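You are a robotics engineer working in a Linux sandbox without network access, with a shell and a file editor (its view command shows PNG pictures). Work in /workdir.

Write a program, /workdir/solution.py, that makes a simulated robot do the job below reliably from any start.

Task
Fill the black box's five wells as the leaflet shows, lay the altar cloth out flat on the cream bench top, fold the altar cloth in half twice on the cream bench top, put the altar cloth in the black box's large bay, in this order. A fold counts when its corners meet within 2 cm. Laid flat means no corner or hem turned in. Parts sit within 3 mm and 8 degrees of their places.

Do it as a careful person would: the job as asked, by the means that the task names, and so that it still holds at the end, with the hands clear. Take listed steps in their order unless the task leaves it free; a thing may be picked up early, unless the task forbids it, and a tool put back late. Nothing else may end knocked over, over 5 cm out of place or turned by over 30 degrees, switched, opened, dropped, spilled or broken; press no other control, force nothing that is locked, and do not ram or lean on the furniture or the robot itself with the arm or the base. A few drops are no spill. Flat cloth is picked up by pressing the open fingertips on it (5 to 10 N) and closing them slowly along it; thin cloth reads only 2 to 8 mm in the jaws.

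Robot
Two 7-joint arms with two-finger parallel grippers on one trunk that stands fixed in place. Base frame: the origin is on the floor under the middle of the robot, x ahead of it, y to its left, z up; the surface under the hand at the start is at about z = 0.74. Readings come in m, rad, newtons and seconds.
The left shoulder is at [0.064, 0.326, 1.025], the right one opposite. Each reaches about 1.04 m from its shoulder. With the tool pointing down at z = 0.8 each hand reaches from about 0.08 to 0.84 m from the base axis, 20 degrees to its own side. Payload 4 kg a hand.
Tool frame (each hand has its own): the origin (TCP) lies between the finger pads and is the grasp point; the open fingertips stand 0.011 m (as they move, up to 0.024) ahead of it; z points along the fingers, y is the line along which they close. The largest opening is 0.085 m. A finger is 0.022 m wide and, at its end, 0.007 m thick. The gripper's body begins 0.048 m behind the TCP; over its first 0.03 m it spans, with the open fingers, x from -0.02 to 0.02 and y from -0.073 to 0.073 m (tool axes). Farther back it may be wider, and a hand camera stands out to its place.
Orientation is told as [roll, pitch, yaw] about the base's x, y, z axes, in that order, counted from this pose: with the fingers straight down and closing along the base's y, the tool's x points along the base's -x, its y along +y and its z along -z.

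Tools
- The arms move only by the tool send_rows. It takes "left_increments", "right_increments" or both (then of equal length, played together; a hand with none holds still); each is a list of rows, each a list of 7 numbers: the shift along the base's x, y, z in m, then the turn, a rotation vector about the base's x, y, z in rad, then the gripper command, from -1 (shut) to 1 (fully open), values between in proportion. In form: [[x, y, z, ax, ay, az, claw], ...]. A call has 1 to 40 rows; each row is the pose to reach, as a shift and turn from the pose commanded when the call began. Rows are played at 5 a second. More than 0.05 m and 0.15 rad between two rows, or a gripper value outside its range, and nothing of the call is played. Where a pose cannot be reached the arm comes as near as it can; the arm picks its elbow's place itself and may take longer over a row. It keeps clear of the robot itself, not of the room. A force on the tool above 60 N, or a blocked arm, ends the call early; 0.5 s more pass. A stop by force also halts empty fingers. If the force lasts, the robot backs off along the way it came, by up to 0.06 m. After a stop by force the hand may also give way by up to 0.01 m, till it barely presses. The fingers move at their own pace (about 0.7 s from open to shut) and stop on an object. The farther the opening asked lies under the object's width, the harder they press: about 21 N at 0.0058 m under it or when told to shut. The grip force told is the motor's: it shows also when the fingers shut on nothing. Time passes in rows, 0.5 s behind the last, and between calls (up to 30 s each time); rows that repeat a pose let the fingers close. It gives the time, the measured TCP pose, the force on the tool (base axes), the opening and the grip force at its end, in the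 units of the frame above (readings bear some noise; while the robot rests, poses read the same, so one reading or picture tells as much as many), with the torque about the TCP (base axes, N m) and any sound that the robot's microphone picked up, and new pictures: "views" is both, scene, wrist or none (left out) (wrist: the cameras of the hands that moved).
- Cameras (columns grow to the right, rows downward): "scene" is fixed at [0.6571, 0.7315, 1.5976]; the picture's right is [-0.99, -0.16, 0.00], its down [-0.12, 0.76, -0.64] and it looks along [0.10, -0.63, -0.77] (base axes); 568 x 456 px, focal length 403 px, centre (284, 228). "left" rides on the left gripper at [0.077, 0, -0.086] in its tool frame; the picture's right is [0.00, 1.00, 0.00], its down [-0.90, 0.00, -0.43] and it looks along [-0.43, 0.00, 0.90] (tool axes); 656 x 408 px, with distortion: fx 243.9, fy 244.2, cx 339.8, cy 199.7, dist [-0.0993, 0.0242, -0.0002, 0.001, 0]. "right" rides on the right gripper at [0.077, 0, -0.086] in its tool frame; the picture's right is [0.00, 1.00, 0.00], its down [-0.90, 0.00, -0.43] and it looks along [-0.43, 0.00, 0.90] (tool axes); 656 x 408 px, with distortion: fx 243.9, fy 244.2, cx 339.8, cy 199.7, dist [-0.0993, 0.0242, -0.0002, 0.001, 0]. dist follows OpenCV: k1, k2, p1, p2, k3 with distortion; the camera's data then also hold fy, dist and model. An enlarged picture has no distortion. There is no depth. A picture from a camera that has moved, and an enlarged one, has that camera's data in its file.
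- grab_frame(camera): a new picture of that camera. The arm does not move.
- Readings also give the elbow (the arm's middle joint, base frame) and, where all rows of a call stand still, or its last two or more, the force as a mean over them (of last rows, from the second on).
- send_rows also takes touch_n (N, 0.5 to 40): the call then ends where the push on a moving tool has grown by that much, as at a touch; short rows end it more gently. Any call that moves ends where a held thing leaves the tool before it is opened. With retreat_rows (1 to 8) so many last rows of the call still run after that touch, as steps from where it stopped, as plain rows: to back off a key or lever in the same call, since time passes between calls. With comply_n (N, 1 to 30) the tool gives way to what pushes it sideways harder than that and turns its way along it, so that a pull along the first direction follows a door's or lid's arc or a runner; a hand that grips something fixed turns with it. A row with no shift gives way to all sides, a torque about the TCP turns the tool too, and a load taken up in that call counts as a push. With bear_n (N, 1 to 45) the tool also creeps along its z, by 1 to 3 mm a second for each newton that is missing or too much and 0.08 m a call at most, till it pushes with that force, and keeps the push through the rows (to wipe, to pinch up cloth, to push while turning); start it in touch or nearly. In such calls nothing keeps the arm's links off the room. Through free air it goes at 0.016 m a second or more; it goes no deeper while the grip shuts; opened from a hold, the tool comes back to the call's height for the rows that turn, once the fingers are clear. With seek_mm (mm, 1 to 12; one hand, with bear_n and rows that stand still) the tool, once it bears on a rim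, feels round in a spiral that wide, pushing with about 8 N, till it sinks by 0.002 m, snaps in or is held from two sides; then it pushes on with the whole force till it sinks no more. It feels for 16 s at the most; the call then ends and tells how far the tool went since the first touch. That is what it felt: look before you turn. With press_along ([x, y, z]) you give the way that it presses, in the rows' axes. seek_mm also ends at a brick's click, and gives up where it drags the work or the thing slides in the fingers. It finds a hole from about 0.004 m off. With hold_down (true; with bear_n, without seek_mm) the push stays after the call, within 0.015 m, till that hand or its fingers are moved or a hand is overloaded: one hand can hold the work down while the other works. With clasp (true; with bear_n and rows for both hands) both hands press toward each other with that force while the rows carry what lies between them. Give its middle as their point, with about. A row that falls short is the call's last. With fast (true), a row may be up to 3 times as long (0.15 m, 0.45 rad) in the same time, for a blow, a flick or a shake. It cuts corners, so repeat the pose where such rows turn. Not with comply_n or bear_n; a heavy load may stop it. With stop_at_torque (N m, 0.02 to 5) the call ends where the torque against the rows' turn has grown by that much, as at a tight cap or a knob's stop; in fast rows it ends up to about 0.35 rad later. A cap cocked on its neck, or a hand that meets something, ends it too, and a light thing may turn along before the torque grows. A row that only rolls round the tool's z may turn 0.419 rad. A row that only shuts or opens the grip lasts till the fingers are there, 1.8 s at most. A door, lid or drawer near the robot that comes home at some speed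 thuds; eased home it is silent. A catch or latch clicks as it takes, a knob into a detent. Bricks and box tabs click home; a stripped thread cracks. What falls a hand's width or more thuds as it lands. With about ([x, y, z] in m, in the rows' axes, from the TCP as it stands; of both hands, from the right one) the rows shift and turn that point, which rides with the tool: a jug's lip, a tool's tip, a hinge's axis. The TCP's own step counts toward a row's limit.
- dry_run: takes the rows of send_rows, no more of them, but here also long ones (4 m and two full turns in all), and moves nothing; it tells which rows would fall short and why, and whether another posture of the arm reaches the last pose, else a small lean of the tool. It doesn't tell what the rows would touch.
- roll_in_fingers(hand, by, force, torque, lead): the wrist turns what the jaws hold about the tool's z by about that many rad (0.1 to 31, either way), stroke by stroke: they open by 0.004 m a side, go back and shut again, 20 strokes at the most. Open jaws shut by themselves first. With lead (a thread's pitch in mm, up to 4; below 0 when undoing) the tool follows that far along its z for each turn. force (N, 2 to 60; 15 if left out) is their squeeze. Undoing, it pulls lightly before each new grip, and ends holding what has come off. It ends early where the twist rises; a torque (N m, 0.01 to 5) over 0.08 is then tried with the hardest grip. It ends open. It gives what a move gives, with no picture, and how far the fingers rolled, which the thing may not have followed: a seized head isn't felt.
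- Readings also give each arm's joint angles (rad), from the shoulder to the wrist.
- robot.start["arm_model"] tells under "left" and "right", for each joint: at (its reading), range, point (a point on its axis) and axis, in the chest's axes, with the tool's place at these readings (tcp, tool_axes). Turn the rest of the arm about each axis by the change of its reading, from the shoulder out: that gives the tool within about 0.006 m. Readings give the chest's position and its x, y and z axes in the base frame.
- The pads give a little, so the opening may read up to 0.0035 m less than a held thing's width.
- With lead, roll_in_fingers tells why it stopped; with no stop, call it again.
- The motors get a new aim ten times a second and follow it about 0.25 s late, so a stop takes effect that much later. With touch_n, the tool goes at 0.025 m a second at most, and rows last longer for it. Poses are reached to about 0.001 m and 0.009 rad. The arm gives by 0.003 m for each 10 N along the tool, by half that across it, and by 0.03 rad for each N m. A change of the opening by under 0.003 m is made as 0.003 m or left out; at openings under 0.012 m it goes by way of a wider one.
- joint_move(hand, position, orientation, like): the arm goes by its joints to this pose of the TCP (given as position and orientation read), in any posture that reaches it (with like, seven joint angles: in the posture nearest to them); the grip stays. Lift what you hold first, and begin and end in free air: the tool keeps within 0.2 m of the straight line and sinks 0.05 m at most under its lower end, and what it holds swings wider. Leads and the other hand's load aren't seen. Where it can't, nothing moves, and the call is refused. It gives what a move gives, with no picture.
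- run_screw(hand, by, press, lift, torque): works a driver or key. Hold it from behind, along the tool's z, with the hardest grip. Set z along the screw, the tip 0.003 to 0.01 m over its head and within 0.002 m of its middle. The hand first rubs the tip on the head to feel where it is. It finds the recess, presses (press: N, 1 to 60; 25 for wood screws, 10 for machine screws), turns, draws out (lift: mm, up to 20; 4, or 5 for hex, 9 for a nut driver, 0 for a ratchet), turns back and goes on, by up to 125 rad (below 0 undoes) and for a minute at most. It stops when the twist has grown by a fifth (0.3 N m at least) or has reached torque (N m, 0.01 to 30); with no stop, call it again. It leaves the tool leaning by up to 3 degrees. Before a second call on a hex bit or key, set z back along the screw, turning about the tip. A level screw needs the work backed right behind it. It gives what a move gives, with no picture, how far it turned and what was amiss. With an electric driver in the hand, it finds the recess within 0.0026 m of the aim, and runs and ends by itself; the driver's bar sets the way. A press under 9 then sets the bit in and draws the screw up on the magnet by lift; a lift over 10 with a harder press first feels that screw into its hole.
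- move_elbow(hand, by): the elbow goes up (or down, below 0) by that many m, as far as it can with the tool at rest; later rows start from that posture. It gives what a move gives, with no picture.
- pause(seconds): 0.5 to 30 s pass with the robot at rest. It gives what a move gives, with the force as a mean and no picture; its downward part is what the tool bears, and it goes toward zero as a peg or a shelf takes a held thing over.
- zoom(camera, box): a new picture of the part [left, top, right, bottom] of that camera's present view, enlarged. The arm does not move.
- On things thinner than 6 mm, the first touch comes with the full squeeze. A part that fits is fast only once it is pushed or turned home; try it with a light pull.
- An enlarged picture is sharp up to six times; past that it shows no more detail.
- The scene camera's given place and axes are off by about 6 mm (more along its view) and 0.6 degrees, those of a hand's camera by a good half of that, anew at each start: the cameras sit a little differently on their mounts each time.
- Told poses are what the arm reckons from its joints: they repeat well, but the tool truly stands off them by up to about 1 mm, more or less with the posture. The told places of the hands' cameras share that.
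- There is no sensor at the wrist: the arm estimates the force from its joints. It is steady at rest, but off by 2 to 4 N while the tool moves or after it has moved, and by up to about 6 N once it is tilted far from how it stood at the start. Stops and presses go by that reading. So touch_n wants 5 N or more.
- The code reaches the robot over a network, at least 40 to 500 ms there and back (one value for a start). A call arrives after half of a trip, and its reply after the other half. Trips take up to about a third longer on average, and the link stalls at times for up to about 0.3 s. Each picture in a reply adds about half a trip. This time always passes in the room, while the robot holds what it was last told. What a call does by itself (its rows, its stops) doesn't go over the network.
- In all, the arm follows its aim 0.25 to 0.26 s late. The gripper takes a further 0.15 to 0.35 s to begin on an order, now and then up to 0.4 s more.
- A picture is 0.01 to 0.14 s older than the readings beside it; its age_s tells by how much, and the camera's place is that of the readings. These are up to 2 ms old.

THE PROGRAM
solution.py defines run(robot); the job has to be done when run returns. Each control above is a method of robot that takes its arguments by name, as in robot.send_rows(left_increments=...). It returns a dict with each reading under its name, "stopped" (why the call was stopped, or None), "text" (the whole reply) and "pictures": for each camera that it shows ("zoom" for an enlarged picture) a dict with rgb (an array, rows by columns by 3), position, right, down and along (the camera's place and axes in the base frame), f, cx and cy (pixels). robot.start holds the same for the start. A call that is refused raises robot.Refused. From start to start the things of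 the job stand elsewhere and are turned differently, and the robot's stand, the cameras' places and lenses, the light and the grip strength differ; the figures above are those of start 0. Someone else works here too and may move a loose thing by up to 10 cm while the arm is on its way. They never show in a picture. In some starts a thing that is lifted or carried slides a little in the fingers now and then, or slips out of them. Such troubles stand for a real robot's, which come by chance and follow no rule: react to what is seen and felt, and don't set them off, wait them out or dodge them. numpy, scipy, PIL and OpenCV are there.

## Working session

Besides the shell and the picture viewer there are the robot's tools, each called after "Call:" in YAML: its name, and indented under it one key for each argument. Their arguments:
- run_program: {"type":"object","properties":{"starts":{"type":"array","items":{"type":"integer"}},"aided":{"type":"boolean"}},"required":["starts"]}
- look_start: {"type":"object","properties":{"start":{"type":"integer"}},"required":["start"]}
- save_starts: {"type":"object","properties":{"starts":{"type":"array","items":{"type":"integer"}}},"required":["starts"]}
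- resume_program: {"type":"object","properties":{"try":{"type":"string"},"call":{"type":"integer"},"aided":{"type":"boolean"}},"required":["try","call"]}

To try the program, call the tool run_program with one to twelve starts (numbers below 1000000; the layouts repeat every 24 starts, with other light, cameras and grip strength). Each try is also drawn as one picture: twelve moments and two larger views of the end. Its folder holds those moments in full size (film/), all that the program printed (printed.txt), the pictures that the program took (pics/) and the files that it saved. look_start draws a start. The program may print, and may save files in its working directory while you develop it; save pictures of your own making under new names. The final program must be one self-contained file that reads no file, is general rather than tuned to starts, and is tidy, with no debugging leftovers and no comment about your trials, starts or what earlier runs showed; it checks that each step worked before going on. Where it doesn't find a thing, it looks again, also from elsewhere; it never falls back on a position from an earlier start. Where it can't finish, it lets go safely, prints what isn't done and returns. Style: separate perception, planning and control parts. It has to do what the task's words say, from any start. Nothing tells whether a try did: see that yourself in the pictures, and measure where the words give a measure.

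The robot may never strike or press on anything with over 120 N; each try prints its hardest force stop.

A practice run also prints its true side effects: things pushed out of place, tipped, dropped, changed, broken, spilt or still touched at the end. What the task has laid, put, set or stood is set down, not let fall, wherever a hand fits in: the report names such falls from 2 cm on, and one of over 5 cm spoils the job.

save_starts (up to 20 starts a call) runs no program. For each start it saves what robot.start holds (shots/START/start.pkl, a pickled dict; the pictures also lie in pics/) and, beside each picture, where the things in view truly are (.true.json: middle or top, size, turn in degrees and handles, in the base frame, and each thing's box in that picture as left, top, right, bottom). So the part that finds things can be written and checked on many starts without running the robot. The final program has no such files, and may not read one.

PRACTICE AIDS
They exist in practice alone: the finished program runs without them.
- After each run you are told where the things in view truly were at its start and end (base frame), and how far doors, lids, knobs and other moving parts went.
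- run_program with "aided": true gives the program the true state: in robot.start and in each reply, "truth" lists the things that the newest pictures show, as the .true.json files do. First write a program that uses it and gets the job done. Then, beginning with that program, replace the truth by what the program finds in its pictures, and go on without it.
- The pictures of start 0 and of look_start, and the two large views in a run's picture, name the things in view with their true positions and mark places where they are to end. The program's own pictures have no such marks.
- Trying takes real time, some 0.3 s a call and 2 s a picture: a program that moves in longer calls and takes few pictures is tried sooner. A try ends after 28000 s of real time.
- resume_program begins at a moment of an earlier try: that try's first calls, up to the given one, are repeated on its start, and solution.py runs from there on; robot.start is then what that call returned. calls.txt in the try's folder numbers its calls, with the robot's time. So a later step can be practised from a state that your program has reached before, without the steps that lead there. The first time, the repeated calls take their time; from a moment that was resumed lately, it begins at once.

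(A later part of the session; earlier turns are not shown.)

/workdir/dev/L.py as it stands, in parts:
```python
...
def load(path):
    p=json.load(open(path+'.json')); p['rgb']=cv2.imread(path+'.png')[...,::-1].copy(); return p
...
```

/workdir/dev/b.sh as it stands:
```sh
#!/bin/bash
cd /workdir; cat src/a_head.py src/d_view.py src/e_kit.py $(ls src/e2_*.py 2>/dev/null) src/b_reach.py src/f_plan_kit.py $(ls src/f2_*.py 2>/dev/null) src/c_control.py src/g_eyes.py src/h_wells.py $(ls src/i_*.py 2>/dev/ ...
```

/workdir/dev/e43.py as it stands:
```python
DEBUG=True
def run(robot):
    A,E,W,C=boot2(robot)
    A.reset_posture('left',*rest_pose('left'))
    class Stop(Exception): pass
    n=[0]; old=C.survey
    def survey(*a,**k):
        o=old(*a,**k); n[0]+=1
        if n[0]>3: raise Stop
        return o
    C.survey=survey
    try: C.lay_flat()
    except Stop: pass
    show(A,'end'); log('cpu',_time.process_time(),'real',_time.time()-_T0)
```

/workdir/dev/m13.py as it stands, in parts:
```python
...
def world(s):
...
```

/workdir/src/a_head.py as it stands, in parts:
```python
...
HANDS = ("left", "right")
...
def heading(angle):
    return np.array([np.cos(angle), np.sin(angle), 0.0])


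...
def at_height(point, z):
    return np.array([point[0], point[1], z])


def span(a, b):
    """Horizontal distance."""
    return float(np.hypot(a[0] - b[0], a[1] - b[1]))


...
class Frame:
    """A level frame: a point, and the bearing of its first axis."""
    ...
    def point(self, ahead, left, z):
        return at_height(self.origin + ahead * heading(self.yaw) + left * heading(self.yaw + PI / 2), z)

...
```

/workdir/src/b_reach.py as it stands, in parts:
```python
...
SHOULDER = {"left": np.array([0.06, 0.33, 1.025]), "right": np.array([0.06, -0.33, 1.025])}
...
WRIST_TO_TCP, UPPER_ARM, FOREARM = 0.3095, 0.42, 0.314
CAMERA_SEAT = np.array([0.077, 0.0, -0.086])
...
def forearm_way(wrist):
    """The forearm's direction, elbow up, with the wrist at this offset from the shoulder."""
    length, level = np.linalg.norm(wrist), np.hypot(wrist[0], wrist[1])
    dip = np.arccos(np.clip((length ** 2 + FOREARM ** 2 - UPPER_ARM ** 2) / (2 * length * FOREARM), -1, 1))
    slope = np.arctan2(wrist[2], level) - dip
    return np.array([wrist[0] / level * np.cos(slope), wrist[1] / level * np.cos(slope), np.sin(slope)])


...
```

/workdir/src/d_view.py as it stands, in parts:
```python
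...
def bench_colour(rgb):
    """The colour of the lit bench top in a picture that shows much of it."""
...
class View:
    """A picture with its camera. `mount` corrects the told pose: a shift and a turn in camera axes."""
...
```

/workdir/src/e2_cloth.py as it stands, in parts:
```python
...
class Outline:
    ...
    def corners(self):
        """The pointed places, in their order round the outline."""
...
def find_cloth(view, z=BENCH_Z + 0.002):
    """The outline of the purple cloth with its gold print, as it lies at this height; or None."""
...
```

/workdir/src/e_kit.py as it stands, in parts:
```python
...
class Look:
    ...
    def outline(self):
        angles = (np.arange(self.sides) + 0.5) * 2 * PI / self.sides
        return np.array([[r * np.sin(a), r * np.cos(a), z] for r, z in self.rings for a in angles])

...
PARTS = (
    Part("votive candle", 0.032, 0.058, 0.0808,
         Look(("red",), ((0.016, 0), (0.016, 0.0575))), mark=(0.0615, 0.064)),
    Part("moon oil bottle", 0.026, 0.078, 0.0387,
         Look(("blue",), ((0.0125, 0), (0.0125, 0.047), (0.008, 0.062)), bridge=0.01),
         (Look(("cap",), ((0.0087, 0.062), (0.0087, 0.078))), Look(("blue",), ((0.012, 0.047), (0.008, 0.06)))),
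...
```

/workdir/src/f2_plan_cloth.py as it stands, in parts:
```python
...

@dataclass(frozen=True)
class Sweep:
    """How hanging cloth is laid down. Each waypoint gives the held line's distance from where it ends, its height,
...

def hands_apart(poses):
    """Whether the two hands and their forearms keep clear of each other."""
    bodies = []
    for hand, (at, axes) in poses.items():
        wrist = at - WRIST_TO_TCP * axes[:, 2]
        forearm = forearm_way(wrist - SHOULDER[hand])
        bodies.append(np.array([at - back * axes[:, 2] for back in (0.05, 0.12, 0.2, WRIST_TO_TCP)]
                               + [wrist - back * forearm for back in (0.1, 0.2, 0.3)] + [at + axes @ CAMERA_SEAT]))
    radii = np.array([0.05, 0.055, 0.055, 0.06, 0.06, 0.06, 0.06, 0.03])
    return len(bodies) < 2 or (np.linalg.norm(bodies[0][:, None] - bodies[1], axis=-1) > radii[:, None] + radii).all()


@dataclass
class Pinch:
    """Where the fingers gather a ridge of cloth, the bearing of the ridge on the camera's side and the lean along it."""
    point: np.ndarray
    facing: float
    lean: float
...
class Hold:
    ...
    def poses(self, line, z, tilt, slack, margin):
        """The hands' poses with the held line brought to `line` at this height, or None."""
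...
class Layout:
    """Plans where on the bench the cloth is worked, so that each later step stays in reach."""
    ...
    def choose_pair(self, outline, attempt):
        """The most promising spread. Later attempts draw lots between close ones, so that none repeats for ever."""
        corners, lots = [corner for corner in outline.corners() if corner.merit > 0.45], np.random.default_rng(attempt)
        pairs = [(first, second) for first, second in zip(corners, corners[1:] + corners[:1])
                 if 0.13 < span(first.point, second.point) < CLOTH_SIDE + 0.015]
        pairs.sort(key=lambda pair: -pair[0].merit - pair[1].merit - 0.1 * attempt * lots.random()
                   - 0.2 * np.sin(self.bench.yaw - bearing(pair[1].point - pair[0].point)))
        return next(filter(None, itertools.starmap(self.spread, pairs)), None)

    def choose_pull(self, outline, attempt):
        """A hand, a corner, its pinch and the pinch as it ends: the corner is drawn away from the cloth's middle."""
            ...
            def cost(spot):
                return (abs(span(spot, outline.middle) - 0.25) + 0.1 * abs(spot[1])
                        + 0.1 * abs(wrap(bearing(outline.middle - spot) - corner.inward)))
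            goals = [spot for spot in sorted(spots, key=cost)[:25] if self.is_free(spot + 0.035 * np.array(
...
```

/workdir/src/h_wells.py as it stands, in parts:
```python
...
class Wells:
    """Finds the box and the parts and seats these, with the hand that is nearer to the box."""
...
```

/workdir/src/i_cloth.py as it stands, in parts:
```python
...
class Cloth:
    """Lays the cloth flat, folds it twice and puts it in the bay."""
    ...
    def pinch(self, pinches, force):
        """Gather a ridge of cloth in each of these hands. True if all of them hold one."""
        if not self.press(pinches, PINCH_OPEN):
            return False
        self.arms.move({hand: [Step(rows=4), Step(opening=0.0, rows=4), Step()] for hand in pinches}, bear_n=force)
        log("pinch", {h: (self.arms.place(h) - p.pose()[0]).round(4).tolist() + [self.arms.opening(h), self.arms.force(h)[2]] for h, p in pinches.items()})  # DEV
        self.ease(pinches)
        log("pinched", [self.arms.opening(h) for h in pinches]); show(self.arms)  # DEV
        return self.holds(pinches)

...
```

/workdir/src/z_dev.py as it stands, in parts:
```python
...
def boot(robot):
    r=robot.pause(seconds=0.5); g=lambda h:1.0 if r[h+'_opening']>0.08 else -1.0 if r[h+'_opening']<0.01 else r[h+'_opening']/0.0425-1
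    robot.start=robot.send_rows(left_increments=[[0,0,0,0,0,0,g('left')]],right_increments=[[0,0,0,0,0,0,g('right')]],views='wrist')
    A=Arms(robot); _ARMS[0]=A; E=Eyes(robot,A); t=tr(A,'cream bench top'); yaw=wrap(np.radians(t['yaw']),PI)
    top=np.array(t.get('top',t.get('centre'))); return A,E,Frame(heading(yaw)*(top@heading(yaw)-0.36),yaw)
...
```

```bash
cd /workdir && cut -c1-330 runs/042_start3/printed.txt | head -40; cat runs/042_start3/calls.txt | tail -56 | tr '\n' ';'; python3 dev/m12.py 3 'runs/042_start3/pics/09*_[lr]*' 'runs/042_start3/pics/1*_[lr]*' | cut -c1-150
```

```text
[144.6] calib 3 [0.0026, -0.0038, -0.0004, 0.002, -0.0033, -0.0024] 0.0002
[144.6] noted {}
[152.4] survey [0.7352, 0.3371, 0.742] area 0.3096 sure 0.9976
[152.4] flat? False [0.5737, 0.3624, 0.1366, 0.1905] 0.0613 [([0.631, 0.422], -0.71, np.float64(0.41)), ([0.648, 0.28], 1.39, np.float64(0.85)), ([0.702, 0.232], 0.81, np.float64(0.91)), ([0.847, 0.305], 3.02, np.float64(0.63)), ([0.845, 0.378], -2.73, np.float64(0.82))]
[152.4]  open 0.33 top 0.812 (0.628 0.423 0.742) (0.646 0.276 0.741) (0.698 0.228 0.741) (0.849 0.380 0.741) 01:148 02:207 03:225 12:71 13:228 23:214
[155.6] stop None ['left hand out of reach, approached as far as the arm can: row 6 (row 6: the arm would meet the other arm; short by 0.012 m and 0.017 rad)']
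[155.6] corner left Corner(point=array([0.70208466, 0.23247238, 0.742     ]), inward=0.811711938426559, merit=np.float64(0.9074940762364593)) Corner(point=array([0.69766421, 0.23274748, 0.742     ]), inward=0.809276796234852, merit=np.float64(0.957109781754203))
[158.1] stop None ['left hand out of reach, approached as far as the arm can: row 1 (row 1: the arm would meet the other arm; short by 0.044 m and 0.087 rad)']
[161.2] released open 0.33 top 0.812 (0.628 0.423 0.742) (0.646 0.276 0.741) (0.698 0.228 0.741) (0.849 0.380 0.741) 01:148 02:207 03:225 12:71 13:228 23:214
[162.8] stop None ['left hand out of reach, approached as far as the arm can: row 2 (row 2: the arm would meet the other arm; short by 0.037 m and 0.07 rad)']
[162.8] corner left Corner(point=array([0.69766421, 0.23274748, 0.742     ]), inward=0.809276796234852, merit=np.float64(0.957109781754203)) Corner(point=array([0.69856189, 0.23202888, 0.742     ]), inward=0.8192124021398599, merit=np.float64(0.9777863347844393))
[164.5] stop None ['left hand out of reach, approached as far as the arm can: row 1 (row 1: the arm would meet the other arm; short by 0.047 m and 0.07 rad)']
[166.3] released open 0.33 top 0.812 (0.628 0.423 0.742) (0.646 0.276 0.741) (0.698 0.228 0.741) (0.849 0.380 0.741) 01:148 02:207 03:225 12:71 13:228 23:214
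[167.9] stop None ['left hand out of reach, approached as far as the arm can: row 2 (row 2: the arm would meet the other arm; short by 0.028 m and 0.035 rad)']
[167.9] corner left Corner(point=array([0.69856189, 0.23202888, 0.742     ]), inward=0.8192124021398599, merit=np.float64(0.9777863347844393)) Corner(point=array([0.6981362 , 0.23299944, 0.742     ]), inward=0.7959682981990268, merit=np.float64(0.9682200248963678))
[169.6] stop None ['left hand out of reach, approached as far as the arm can: row 1 (row 1: the arm would meet the other arm; short by 0.047 m and 0.052 rad)']
[171.3] released open 0.33 top 0.812 (0.628 0.423 0.742) (0.646 0.276 0.741) (0.698 0.228 0.741) (0.849 0.380 0.741) 01:148 02:207 03:225 12:71 13:228 23:214
[173.3] survey [0.735, 0.3373, 0.742] area 0.3106 sure 1.0
[173.3] flat? False [1.4578, 1.2296, 0.1425, 0.193] 0.07 [([0.63, 0.421], -0.66, np.float64(0.66)), ([0.646, 0.281], 1.33, np.float64(0.53)), ([0.702, 0.232], 0.81, np.float64(0.97)), ([0.846, 0.305], 3.0, np.float64(0.63)), ([0.844, 0.377], -2.76, np.float64(0.38))]
[173.3]  open 0.33 top 0.812 (0.628 0.423 0.742) (0.646 0.276 0.741) (0.698 0.228 0.741) (0.849 0.380 0.741) 01:148 02:207 03:225 12:71 13:228 23:214
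[178.1] corner right Corner(point=array([0.64596237, 0.28102383, 0.742     ]), inward=1.3274869256456878, merit=np.float64(0.5265083495800656)) Corner(point=array([0.64822883, 0.27736972, 0.742     ]), inward=1.4445848989872492, merit=np.float64(0.6354182899895122))
[189.7] pinch {'right': [0.0028, 0.0089, 0.0012, 0.0031, np.float64(11.0)]}
[191.0] pinched [0.0031]
[191.0]  open 0.31 top 0.808 (0.623 0.420 0.742) (0.653 0.291 0.747) (0.698 0.228 0.741) (0.849 0.380 0.741) 01:133 02:206 03:230 12:78 13:215 23:214
[192.1] corner left Corner(point=array([0.63002529, 0.42057225, 0.742     ]), inward=-0.6554839675581245, merit=np.float64(0.6604744740808536)) Corner(point=array([0.62417836, 0.41794297, 0.742     ]), inward=-0.5146166509666589, merit=np.float64(0.4460089470069649))
[199.4] pinch {'left': [0.0036, -0.0034, 0.0026, 0.0039, np.float64(11.4)]}
[200.6] pinched [0.0035]
[200.6]  open 0.3 top 0.807 (0.640 0.410 0.783) (0.653 0.290 0.747) (0.699 0.227 0.741) (0.872 0.367 0.741) 01:126 02:197 03:240 12:78 13:232 23:223
[202.9] released open 0.31 top 0.807 (0.638 0.398 0.775) (0.653 0.290 0.747) (0.699 0.227 0.741) (0.873 0.366 0.741) 01:113 02:185 03:240 12:78 13:233 23:223
[206.2] released open 0.33 top 0.807 (0.637 0.398 0.774) (0.674 0.274 0.742) (0.699 0.227 0.741) (0.873 0.366 0.741) 01:133 02:185 03:240 12:53 13:219 23:223
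[208.6] survey [0.7465, 0.3339, 0.742] area 0.2969 sure 0.9951
[208.6] flat? False [0.1992, 0.1511, 0.2406, 0.1629] 0.0749 [([0.675, 0.277], 1.94, np.float64(0.5)), ([0.702, 0.232], 0.82, np.float64(0.97)), ([0.868, 0.364], -2.93, np.float64(0.91))]
[208.6]  open 0.33 top 0.807 (0.637 0.398 0.774) (0.674 0.274 0.742) (0.699 0.227 0.741) (0.873 0.366 0.741) 01:133 02:185 03:240 12:53 13:219 23:223
[212.6] corner left Corner(point=array([0.86813095, 0.36395216, 0.742     ]), inward=-2.925914894504246, merit=np.float64(0.9134833410439017)) Corner(point=array([0.87068614, 0.36575102, 0.742     ]), inward=-2.903959333430213, merit=np.float64(0.949220126973397))
[225.0] pinch {'left': [0.0051, 0.0003, 0.0005, 0.0023, np.float64(9.5)]}
[226.3] pinched [0.0023]
[226.3]  open 0.33 top 0.808 (0.652 0.416 0.782) (0.675 0.274 0.742) (0.700 0.227 0.741) (0.874 0.377 0.761) 01:149 02:199 03:226 12:53 13:225 23:231
[232.4] released open 0.55 top 0.796 (0.704 0.470 0.772) (0.654 0.293 0.741) (0.901 0.291 0.741) (0.858 0.591 0.741) 01:187 02:268 03:198 12:247 13:361 23:303
[235.5] survey [0.7964, 0.4181, 0.742] area 0.5034 sure 1.0
[235.5] end open 0.55 top 0.796 (0.704 0.470 0.772) (0.654 0.293 0.741) (0.901 0.291 0.741) (0.858 0.591 0.741) 01:187 02:268 03:198 12:247 13:361 23:303
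76 129.7 s send_rows;77 129.9 s grab_frame;78 131.8 s send_rows;79 131.9 s grab_frame;80 133.2 s pause;81 134.1 s send_rows;82 135.5 s send_rows;83 135.7 s grab_frame;84 138.9 s send_rows;85 139.1 s grab_frame;86 144.6 s send_rows;87 144.7 s grab_frame;88 147.6 s joint_move;89 152.4 s send_rows;90 152.5 s grab_frame;91 155.6 s send_rows;92 155.8 s grab_frame;93 158.1 s send_rows;94 161.2 s send_rows;95 162.8 s send_rows;96 163.0 s grab_frame;97 164.5 s send_rows;98 166.3 s send_rows;99 167.9 s send_rows;100 168.1 s grab_frame;101 169.6 s send_rows;102 171.3 s send_rows;103 173.3 s send_rows;104 173.5 s grab_frame;105 177.0 s send_rows;106 178.1 s send_rows;107 178.3 s grab_frame;108 179.7 s send_rows;109 181.4 s send_rows;110 189.7 s send_rows;111 191.0 s send_rows;112 192.1 s send_rows;113 192.3 s grab_frame;114 193.8 s send_rows;115 195.3 s send_rows;116 199.4 s send_rows;117 200.6 s send_rows;118 202.9 s send_rows;119 206.2 s send_rows;120 208.6 s send_rows;121 208.9 s grab_frame;122 212.6 s send_rows;123 212.8 s grab_frame;124 214.7 s send_rows;125 216.3 s send_rows;126 225.0 s send_rows;127 226.3 s send_rows;128 230.0 s send_rows;129 232.4 s send_rows;130 235.5 s send_rows;131 235.6 s grab_frame;runs/042_start3/pics/102_left.png area 0.11 sides [2.38221e+02 2.38393e+02 1.64000e-01 8.30000e-02] dep 0.0324 sure 0.70 False [[0.629, 0.422], [-134.
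runs/042_start3/pics/104_right.png area 0.08 sides [0.113 0.073 0.152 0.083] dep 0.0058 sure 0.63 False [[0.69, 0.222], [0.8, 0.248], [0.847, 0.304], 
runs/042_start3/pics/113_right.png area 0.31 sides [0.48  0.276 0.144 0.17 ] dep 0.0591 sure 1.00 False [[0.631, 0.411], [0.866, -0.008], [0.819, 0.26
runs/042_start3/pics/116_left.png area 0.30 sides [0.373 0.632 0.172 0.21 ] dep 0.1104 sure 0.94 False [[0.626, 0.419], [0.326, 0.639], [0.837, 0.268]
runs/042_start3/pics/120_left.png area 0.30 sides [0.144 0.113 0.22  0.266] dep 0.0407 sure 1.00 False [[0.714, 0.171], [0.818, 0.27], [0.841, 0.38], 
runs/042_start3/pics/125_left.png area 0.30 sides [0.15  0.109 0.218 0.277] dep 0.0403 sure 1.00 False [[0.72, 0.159], [0.818, 0.272], [0.841, 0.378],
runs/042_start3/pics/130_right.png area 0.31 sides [1.12  0.894 0.142 0.193] dep 0.0684 sure 1.00 False [[0.631, 0.412], [1.265, -0.511], [0.819, 0.26
runs/042_start3/pics/133_right.png area 0.32 sides [0.249 0.9   1.132 0.204] dep 0.0772 sure 0.97 False [[0.56, 0.218], [0.807, 0.252], [1.613, -0.147
runs/042_start3/pics/140_left.png area 0.28 sides [0.157 0.195 0.425 0.199] dep 0.0986 sure 0.94 False [[0.626, 0.422], [0.643, 0.265], [0.837, 0.285]
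runs/042_start3/pics/149_right.png area 0.30 sides [0.199 0.151 0.24  0.162] dep 0.0748 sure 1.00 False [[0.593, 0.262], [0.791, 0.241], [0.867, 0.371
runs/042_start3/pics/152_left.png area 0.15 sides [0.132 0.146 0.167 0.154] dep 0.0598 sure 0.48 False [[0.684, 0.261], [0.815, 0.24], [0.871, 0.374],
runs/042_start3/pics/161_right.png area 0.50 sides [0.258 0.171 0.292 0.3  ] dep 0.0857 sure 1.00 False [[0.64, 0.281], [0.897, 0.292], [0.904, 0.463]
```

View /workdir/tmp/a.png

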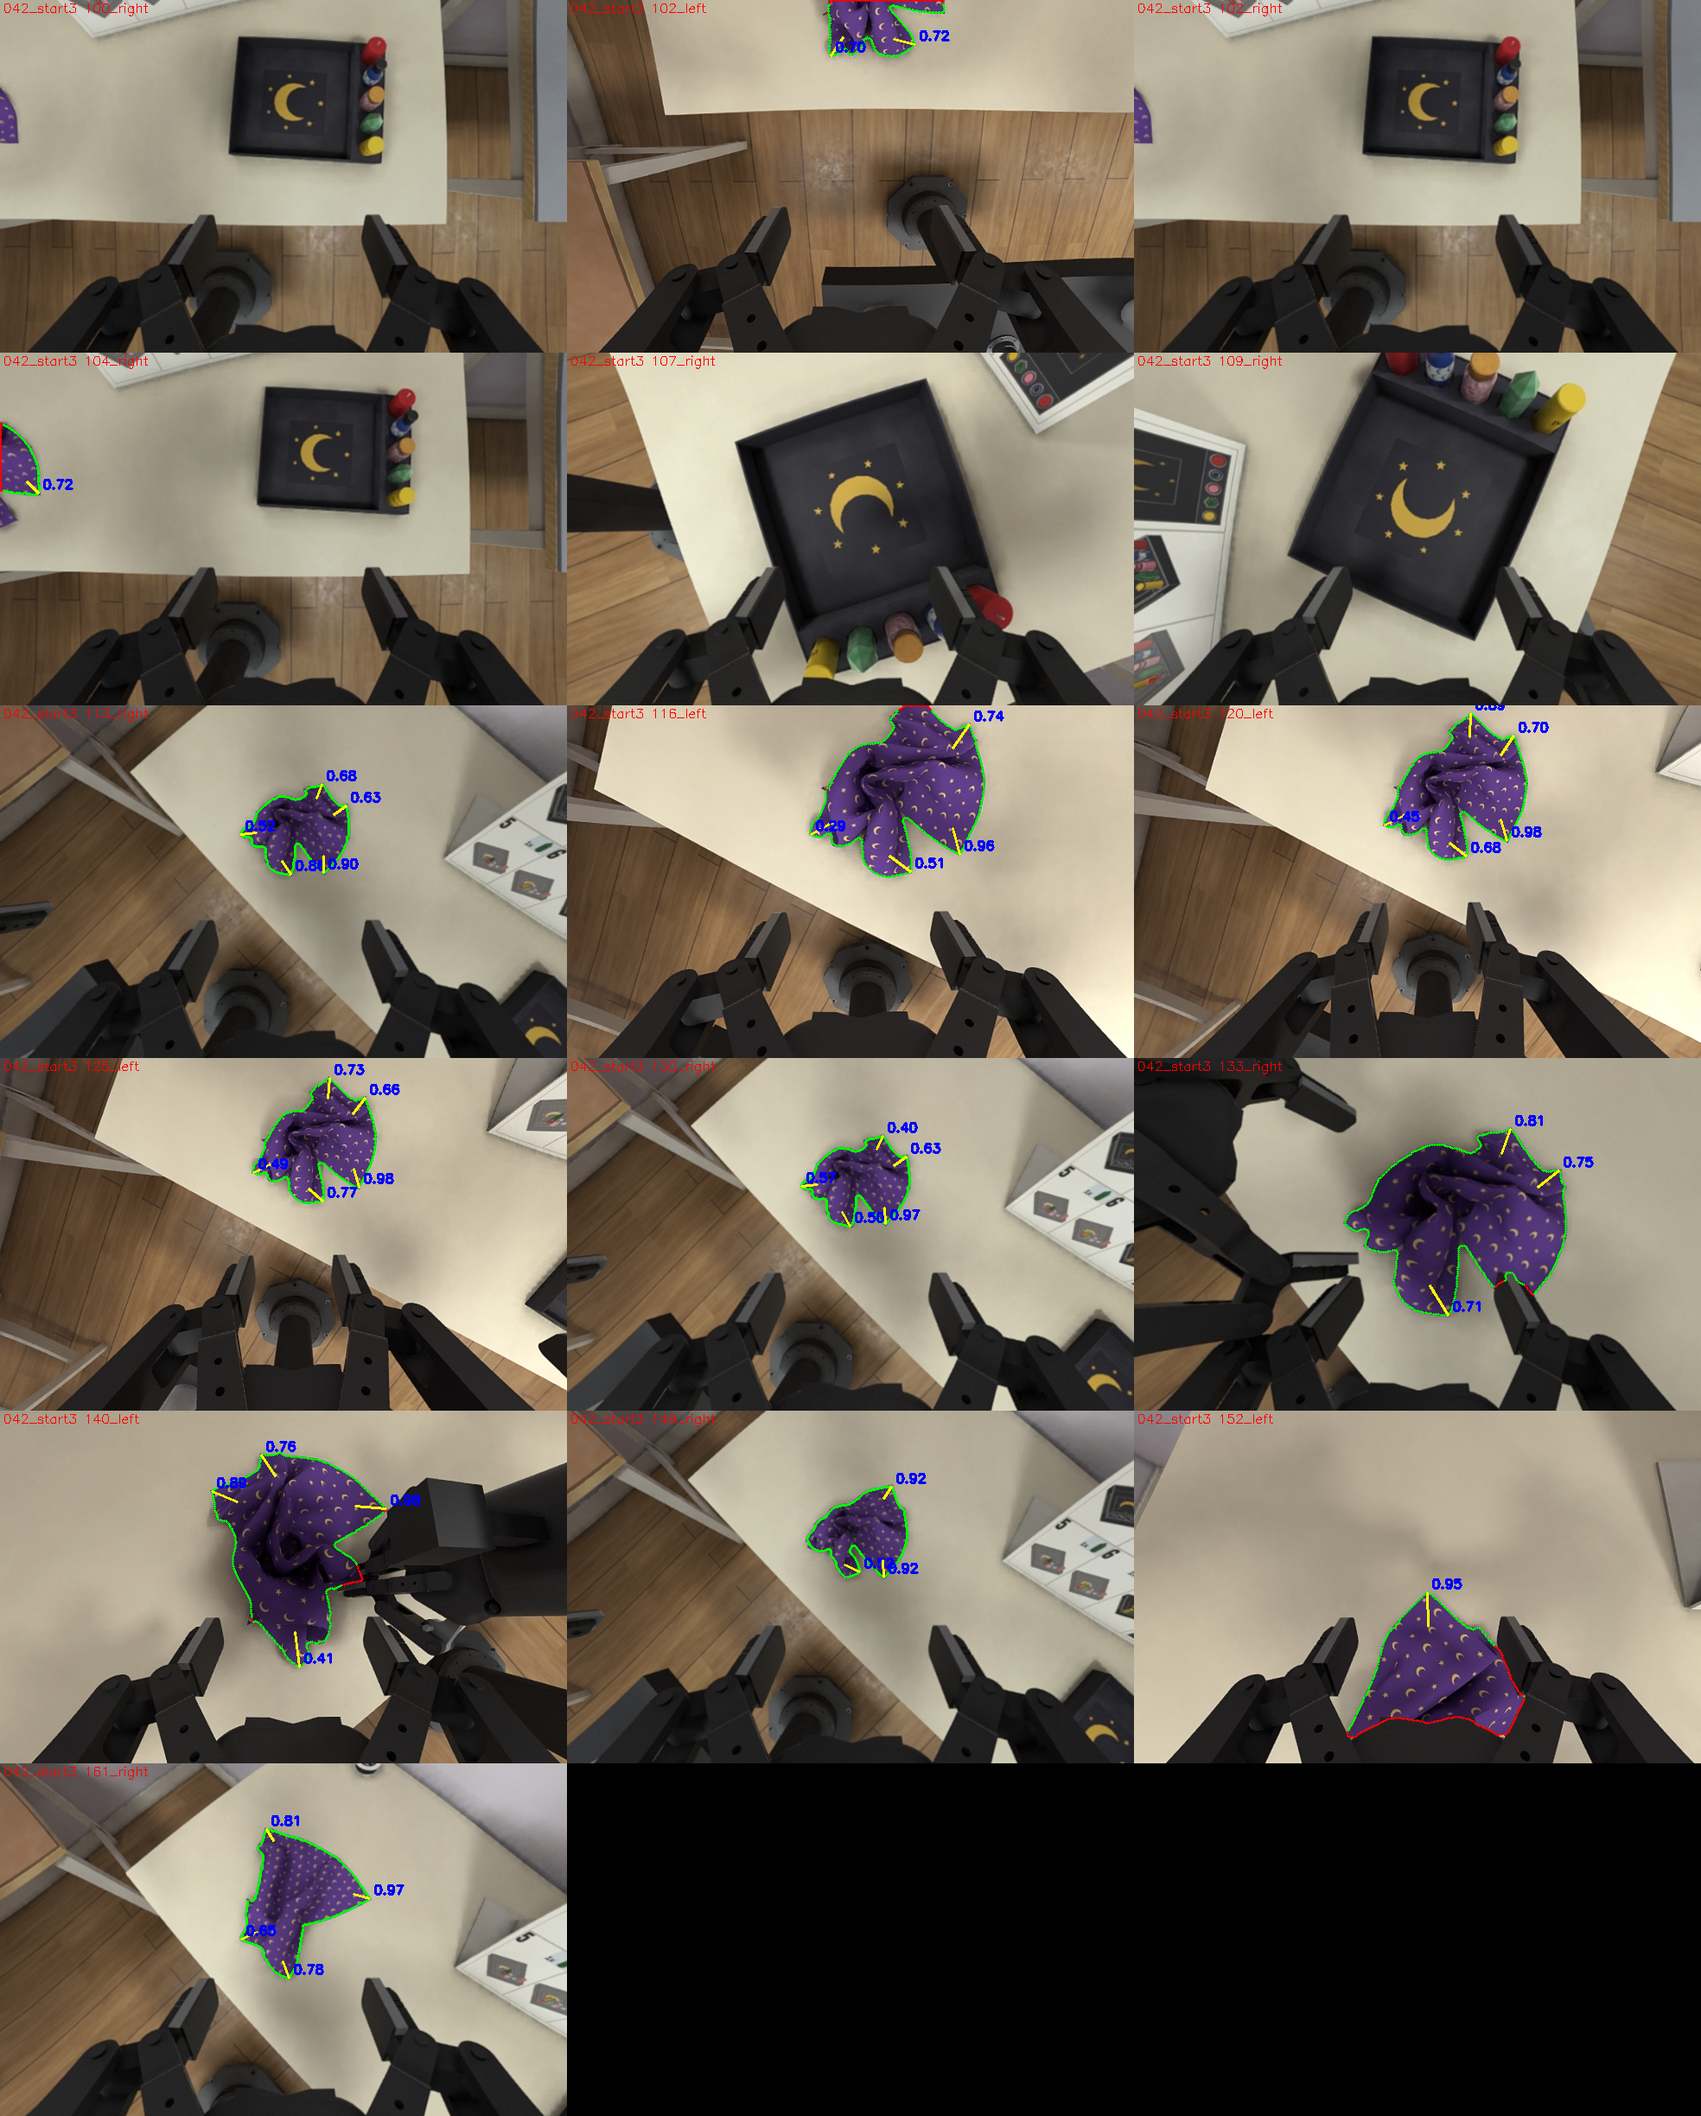

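```bash
cd /workdir && python3 - <<'E'
p='/workdir/src/f2_plan_cloth.py'; s=open(p).read()
old=s[s.index('def hands_apart'):s.index('@dataclass\nclass Pinch')]
new='''def hands_apart(poses):
    """Whether the two hands and their forearms keep clear of each other, uncrossed."""
    if len(poses) < 2:
        return True
    balls = []
    for hand in HANDS:
        at, axes = poses[hand]
        wrist = at - WRIST_TO_TCP * axes[:, 2]
        forearm = forearm_way(wrist - SHOULDER[hand])
        balls.append(np.array([wrist - back * forearm for back in np.linspace(0, FOREARM, 6)]
                              + [at - back * axes[:, 2] for back in (0.05, 0.12, 0.18, 0.24)] + [at + axes @ CAMERA_SEAT]))
    radii = np.array([0.065] * 6 + [0.05, 0.05, 0.055, 0.055, 0.03])
    gaps = np.linalg.norm(balls[0][:, None] - balls[1], axis=-1) - radii[:, None] - radii
    return gaps.min() > 0 and balls[0][0, 1] > balls[1][0, 1] - 0.04


'''
s=s.replace(old,new)
s=s.replace("if corner.merit > 0.45]","if corner.merit > 0.65]").replace("if 0.13 < span(first.point","if 0.2 < span(first.point")
s=s.replace('''                return (abs(span(spot, outline.middle) - 0.25) + 0.1 * abs(spot[1])
''','''                return (abs(span(spot, outline.middle) - 0.29) + 0.25 * abs(spot[1])
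''')
open(p,'w').write(s)
p='/workdir/src/i_cloth.py'; s=open(p).read()
s=s.replace("for hand in pinches}, bear_n=force)","for hand in pinches},\n                       bear_n=force, press_along=[0, 0, -1])")
open(p,'w').write(s)
E
cat >> src/z_dev.py <<'E'
MOUNTS={(0.77,-0.38):[0.0026, -0.0038, -0.0004, 0.002, -0.0033, -0.0024]}
def boot3(robot):
    A,E,bench=boot(robot); W=Wells(A,E,bench); W.seated=set(PARTS)
    T={t['name']:t for t in robot.grab_frame(camera='scene')['truth']}; bx=T['altar kit box']; by=np.radians(bx['yaw'])
    W.box=Frame(at_height(np.array(bx['centre'])-0.026*heading(by),0.745),by)
    E.mount['right']=np.array(MOUNTS[min(MOUNTS,key=lambda k:span(k,bx['centre']))])
    return A,E,W,Cloth(A,E,W,np.array(T['altar cloth']['centre']))
E
sed -i 's/boot2/boot3/' dev/e43.py; sed -i 's/n\[0\]>3/n[0]>2/' dev/e43.py
cat > dev/m14.py <<'E'
import sys,time; sys.path.insert(0,'dev'); from m13 import *
bench,box,c=world(int(sys.argv[1])); Ly=Layout(bench,box,'right')
for f in sys.argv[2:]:
    p=load(f); v=View(p,white=bench_colour(p['rgb'])); o=find_cloth(v)
    t=time.process_time(); print(f,[(c.point[:2].round(3).tolist(), round(c.inward, 2), round(float(c.merit), 2)) for c in o.corners()])
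    print(' pair',Ly.choose_pair(o,0)); print(' pull',Ly.choose_pull(o,0),time.process_time()-t)
E
python3 dev/m14.py 3 runs/042_start3/pics/113_right runs/042_start3/pics/161_right; timeout 500 python3 dev/m13.py 9 3 14 22 16| grep -v "^pair 1" | cut -c1-200; dev/b.sh e43
```

```text
runs/042_start3/pics/113_right [([0.839, 0.376], -2.69, 0.68), ([0.627, 0.419], -0.7, 0.52), ([0.643, 0.277], 1.37, 0.86), ([0.698, 0.23], 0.8, 0.9), ([0.843, 0.302], 3.02, 0.63)]
 pair None
 pull ('left', Corner(point=array([0.69758664, 0.22998843, 0.742     ]), inward=0.8020436848827667, merit=np.float64(0.8981267670282456)), Pinch(point=array([0.72192001, 0.25514568, 0.742     ]), facing=0.8020436848827668, lean=np.float64(0.35)), Pinch(point=array([0.59, 0.09, 0.74]), facing=1.046405153442317, lean=np.float64(0.35))) 0.22134655800000003
runs/042_start3/pics/161_right [([0.853, 0.579], -1.84, 0.81), ([0.636, 0.42], -0.32, 0.65), ([0.652, 0.294], 1.13, 0.78), ([0.895, 0.293], 2.09, 0.97)]
 pair None
 pull ('left', Corner(point=array([0.89482702, 0.2927227 , 0.742     ]), inward=2.0850532489168216, merit=np.float64(0.9681530953454591)), Pinch(point=array([0.87761094, 0.32319574, 0.742     ]), facing=-0.5565394046729715, lean=np.float64(0.6)), Pinch(point=array([0.86, 0.12, 0.74]), facing=-0.8444826429057581, lean=np.float64(0.6))) 0.04334310100000005
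== start 9
pair 0 True 0.1 s
  spread {'l': ([0.09, 0.41], -29, 0.35), 'r': ([0.15, 0.18], 61, 0.35)} turn -16 goal [0.04, 0.0] way 0
  fold1 {'r': ([0.18, -0.13], 90, np.float64(0.35)), 'l': ([0.18, 0.13], -90, np.float64(0.35))} turn 0 goal [0.02, 0.0] way 0
  fold2 {'l': ([0.04, 0.0], 0, np.float64(0.5)), 'r': ([0.16, 0.0], 0, np.float64(-0.08))} turn 0 goal [0.1, -0.14] way 90
  stow {'r': ([0.1, -0.11], 0, np.float64(-0.0))} turn -89 goal [0.15, -0.34] way 1
  spread {'l': ([0.14, 0.28], -48, 0.35), 'r': ([0.12, 0.03], 42, 0.35)} turn 3 goal [0.04, 0.0] way 0
  fold1 {'r': ([0.18, -0.13], 90, np.float64(0.35)), 'l': ([0.18, 0.13], -90, np.float64(0.35))} turn 0 goal [0.02, 0.0] way 0
  fold2 {'l': ([0.04, 0.0], 0, np.float64(0.5)), 'r': ([0.16, 0.0], 0, np.float64(-0.08))} turn 0 goal [0.1, -0.14] way 90
  stow {'r': ([0.1, -0.11], 0, np.float64(-0.0))} turn -89 goal [0.15, -0.34] way 1
== start 3
pair 0 True 0.7 s
  spread {'l': ([0.09, 0.46], -29, 0.35), 'r': ([0.15, 0.23], 61, 0.35)} turn -16 goal [0.04, 0.0] way 0
  fold1 {'r': ([0.18, -0.13], 90, np.float64(0.35)), 'l': ([0.18, 0.13], -90, np.float64(0.35))} turn 0 goal [0.02, 0.0] way 0
  fold2 {'l': ([0.04, 0.0], 0, np.float64(0.6)), 'r': ([0.16, 0.0], 0, np.float64(0.15))} turn -90 goal [0.02, -0.09] way 0
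  stow {'r': ([0.05, -0.09], 90, np.float64(0.0))} turn -3 goal [0.17, -0.35] way -3
  spread {'l': ([0.14, 0.33], -48, 0.35), 'r': ([0.12, 0.08], 42, 0.35)} turn 3 goal [0.04, 0.0] way 0
  fold1 {'r': ([0.18, -0.13], 90, np.float64(0.35)), 'l': ([0.18, 0.13], -90, np.float64(0.35))} turn 0 goal [0.02, 0.0] way 0
  fold2 {'l': ([0.04, 0.0], 0, np.float64(0.6)), 'r': ([0.16, 0.0], 0, np.float64(0.15))} turn -90 goal [0.02, -0.09] way 0
  stow {'r': ([0.05, -0.09], 90, np.float64(0.0))} turn -3 goal [0.17, -0.35] way -3
== start 14
pair 0 True 1.4 s
  spread {'l': ([0.09, 0.46], -29, 0.35), 'r': ([0.15, 0.23], 61, 0.35)} turn -16 goal [0.04, 0.12] way 0
  fold1 {'r': ([0.18, -0.01], 90, np.float64(0.35)), 'l': ([0.18, 0.25], -90, np.float64(0.35))} turn 0 goal [0.02, 0.15] way 0
  fold2 {'r': ([0.04, 0.15], 0, np.float64(0.6)), 'l': ([0.16, 0.15], 0, np.float64(0.15))} turn 90 goal [0.02, 0.06] way 0
  stow {'r': ([0.05, 0.06], 90, np.float64(0.0))} turn -8 goal [0.17, -0.19] way -8
  spread {'l': ([0.14, 0.33], -48, 0.35), 'r': ([0.12, 0.08], 42, 0.35)} turn 3 goal [0.04, 0.12] way 0
  fold1 {'r': ([0.18, -0.01], 90, np.float64(0.35)), 'l': ([0.18, 0.25], -90, np.float64(0.35))} turn 0 goal [0.02, 0.15] way 0
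  fold2 {'r': ([0.04, 0.15], 0, np.float64(0.6)), 'l': ([0.16, 0.15], 0, np.float64(0.15))} turn 90 goal [0.02, 0.06] way 0
  stow {'r': ([0.05, 0.06], 90, np.float64(0.0))} turn -8 goal [0.17, -0.19] way -8
== start 22
pair 0 False 0.0 s
  spread {'l': ([0.14, 0.43], -48, 0.35), 'r': ([0.12, 0.18], 42, 0.35)} turn 3 goal [0.04, 0.09] way 0
  fold1 {'r': ([0.18, -0.04], 90, np.float64(0.35)), 'l': ([0.18, 0.22], -90, np.float64(0.35))} turn 0 goal [0.02, 0.09] way 0Traceback (most recent call last):
  File "/workdir/dev/m13.py", line 24, in <module>
    p=L.second_fold(footprint(p[1],FIRST_FOLD),TIGHT); print('  fold2',fmt(bench,p))
                                                                       ~~~^^^^^^^^^
  File "/workdir/dev/m13.py", line 13, in fmt
    hold,goal,route=plan
    ^^^^^^^^^^^^^^^
TypeError: cannot unpack non-iterable NoneType object
```

```bash
cd /workdir && python3 - <<'E'
p='/workdir/dev/e43.py'; s=open(p).read()
s=s.replace("    class Stop","    r=robot.dry_run(left_increments=[[0.2,-0.3,0,0,0,0,1],[0.2,-0.7,0,0,0,0,1],[0.9,0,0,0,0,0,1]],right_increments=[[0,0,0,0,0,0,1]]*3); print({k:v for k,v in r.items() if k not in ('pictures','truth')}); print(robot.dry_run(left_increments=[[0.02,0,0,0,0,0,1]])['text'])\n    class Stop")
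open(p,'w').write(s)
E
dev/b.sh e43
```

```text
(no output)
```

Call:
resume_program:
  try: "040_start3"
  call: 79
  aided: true

```text
start 3: the program ran to its end; ended at 185 s after 36 calls; force stops 0; side effects: none; picture: runs/043_start3/film.png
truly, at the start (base frame, m): altar kit box middle [0.769, -0.378, 0.757], turned -93.0 degrees; votive candle middle [0.592, -0.322, 0.769], turned -90.0 degrees; moon oil bottle middle [0.654, -0.118, 0.779], turned -130.0 degrees; rose salt jar middle [0.582, -0.438, 0.771], turned -107.0 degrees; jade point middle [0.616, -0.261, 0.776], turned -88.0 degrees; incense tube middle [0.617, -0.381, 0.772], turned -115.0 degrees; altar cloth middle [0.727, 0.349, 0.761], its own corners [[0.628, 0.423, 0.742], [0.646, 0.276, 0.741], [0.698, 0.228, 0.741], [0.849, 0.38, 0.741]], 33% lying open; cream bench top top [0.9, 0.05, 0.74], turned -180.0 degrees; black box's large bay top [0.77, -0.352, 0.744], turned 177.0 degrees
truly, at the end (base frame, m): altar kit box middle [0.769, -0.377, 0.757], turned -93.0 degrees; votive candle middle [0.844, -0.486, 0.781], turned -90.0 degrees; moon oil bottle middle [0.802, -0.483, 0.791], turned -128.0 degrees; rose salt jar middle [0.761, -0.481, 0.783], turned -107.0 degrees; jade point middle [0.721, -0.479, 0.788], turned -63.0 degrees; incense tube middle [0.681, -0.477, 0.784], turned -115.0 degrees; altar cloth middle [0.727, 0.349, 0.761], its own corners [[0.628, 0.423, 0.742], [0.646, 0.276, 0.741], [0.698, 0.228, 0.741], [0.849, 0.38, 0.741]], 33% lying open; cream bench top top [0.9, 0.05, 0.74], turned -180.0 degrees; black box's large bay top [0.771, -0.351, 0.744], turned 177.0 degrees
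 out of reach, approached as far as the arm can: row 1 (row 1: the arm would meet the other arm; short by 0.035 m and 0.105 rad)']
[170.2] stop None ['left hand out of reach, approached as far as the arm can: row 4 (row 4: the arm would meet the other arm; short by 0.023 m and 0.0 rad)']
[170.2] released open 0.33 top 0.812 (0.628 0.423 0.742) (0.646 0.276 0.741) (0.698 0.228 0.741) (0.849 0.380 0.741) 01:148 02:207 03:225 12:71 13:228 23:214
[171.8] stop None ['left hand out of reach, approached as far as the arm can: row 2 (row 2: the arm would meet the other arm; short by 0.024 m and 0.105 rad)']
[171.8] corner left Corner(point=array([0.64476405, 0.27895239, 0.742     ]), inward=1.3870638548466627, merit=np.float64(0.5868184805126031)) Corner(point=array([0.64531315, 0.27921022, 0.742     ]), inward=1.3961155496593722, merit=np.float64(0.48500703573614223))
[173.5] stop None ['left hand out of reach, approached as far as the arm can: row 1 (row 1: the arm would meet the other arm; short by 0.039 m and 0.105 rad)']
[175.6] stop None ['left hand out of reach, approached as far as the arm can: row 4 (row 4: the arm would meet the other arm; short by 0.034 m and 0.0 rad)']
[175.6] released open 0.33 top 0.812 (0.628 0.423 0.742) (0.646 0.276 0.741) (0.698 0.228 0.741) (0.849 0.380 0.741) 01:148 02:207 03:225 12:71 13:228 23:214
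[177.2] stop None ['left hand out of reach, approached as far as the arm can: row 2 (row 2: the arm would meet the other arm; short by 0.024 m and 0.105 rad)']
[177.2] corner left Corner(point=array([0.64531315, 0.27921022, 0.742     ]), inward=1.3961155496593722, merit=np.float64(0.48500703573614223)) Corner(point=array([0.64676964, 0.27840359, 0.742     ]), inward=1.4303972805800762, merit=np.float64(0.6216056748776927))
[178.9] stop None ['left hand out of reach, approached as far as the arm can: row 1 (row 1: the arm would meet the other arm; short by 0.039 m and 0.105 rad)']
[181.2] stop None ['left hand out of reach, approached as far as the arm can: row 4 (row 4: the arm would meet the other arm; short by 0.035 m and 0.0 rad)']
[181.2] released open 0.33 top 0.812 (0.628 0.423 0.742) (0.646 0.276 0.741) (0.698 0.228 0.741) (0.849 0.380 0.741) 01:148 02:207 03:225 12:71 13:228 23:214
[184.8] survey [0.735, 0.3374, 0.742] area 0.3107 sure 0.9976
[184.8] end open 0.33 top 0.812 (0.628 0.423 0.742) (0.646 0.276 0.741) (0.698 0.228 0.741) (0.849 0.380 0.741) 01:148 02:207 03:225 12:71 13:228 23:214
[184.8] cpu 1.4911 real 87.4487
```

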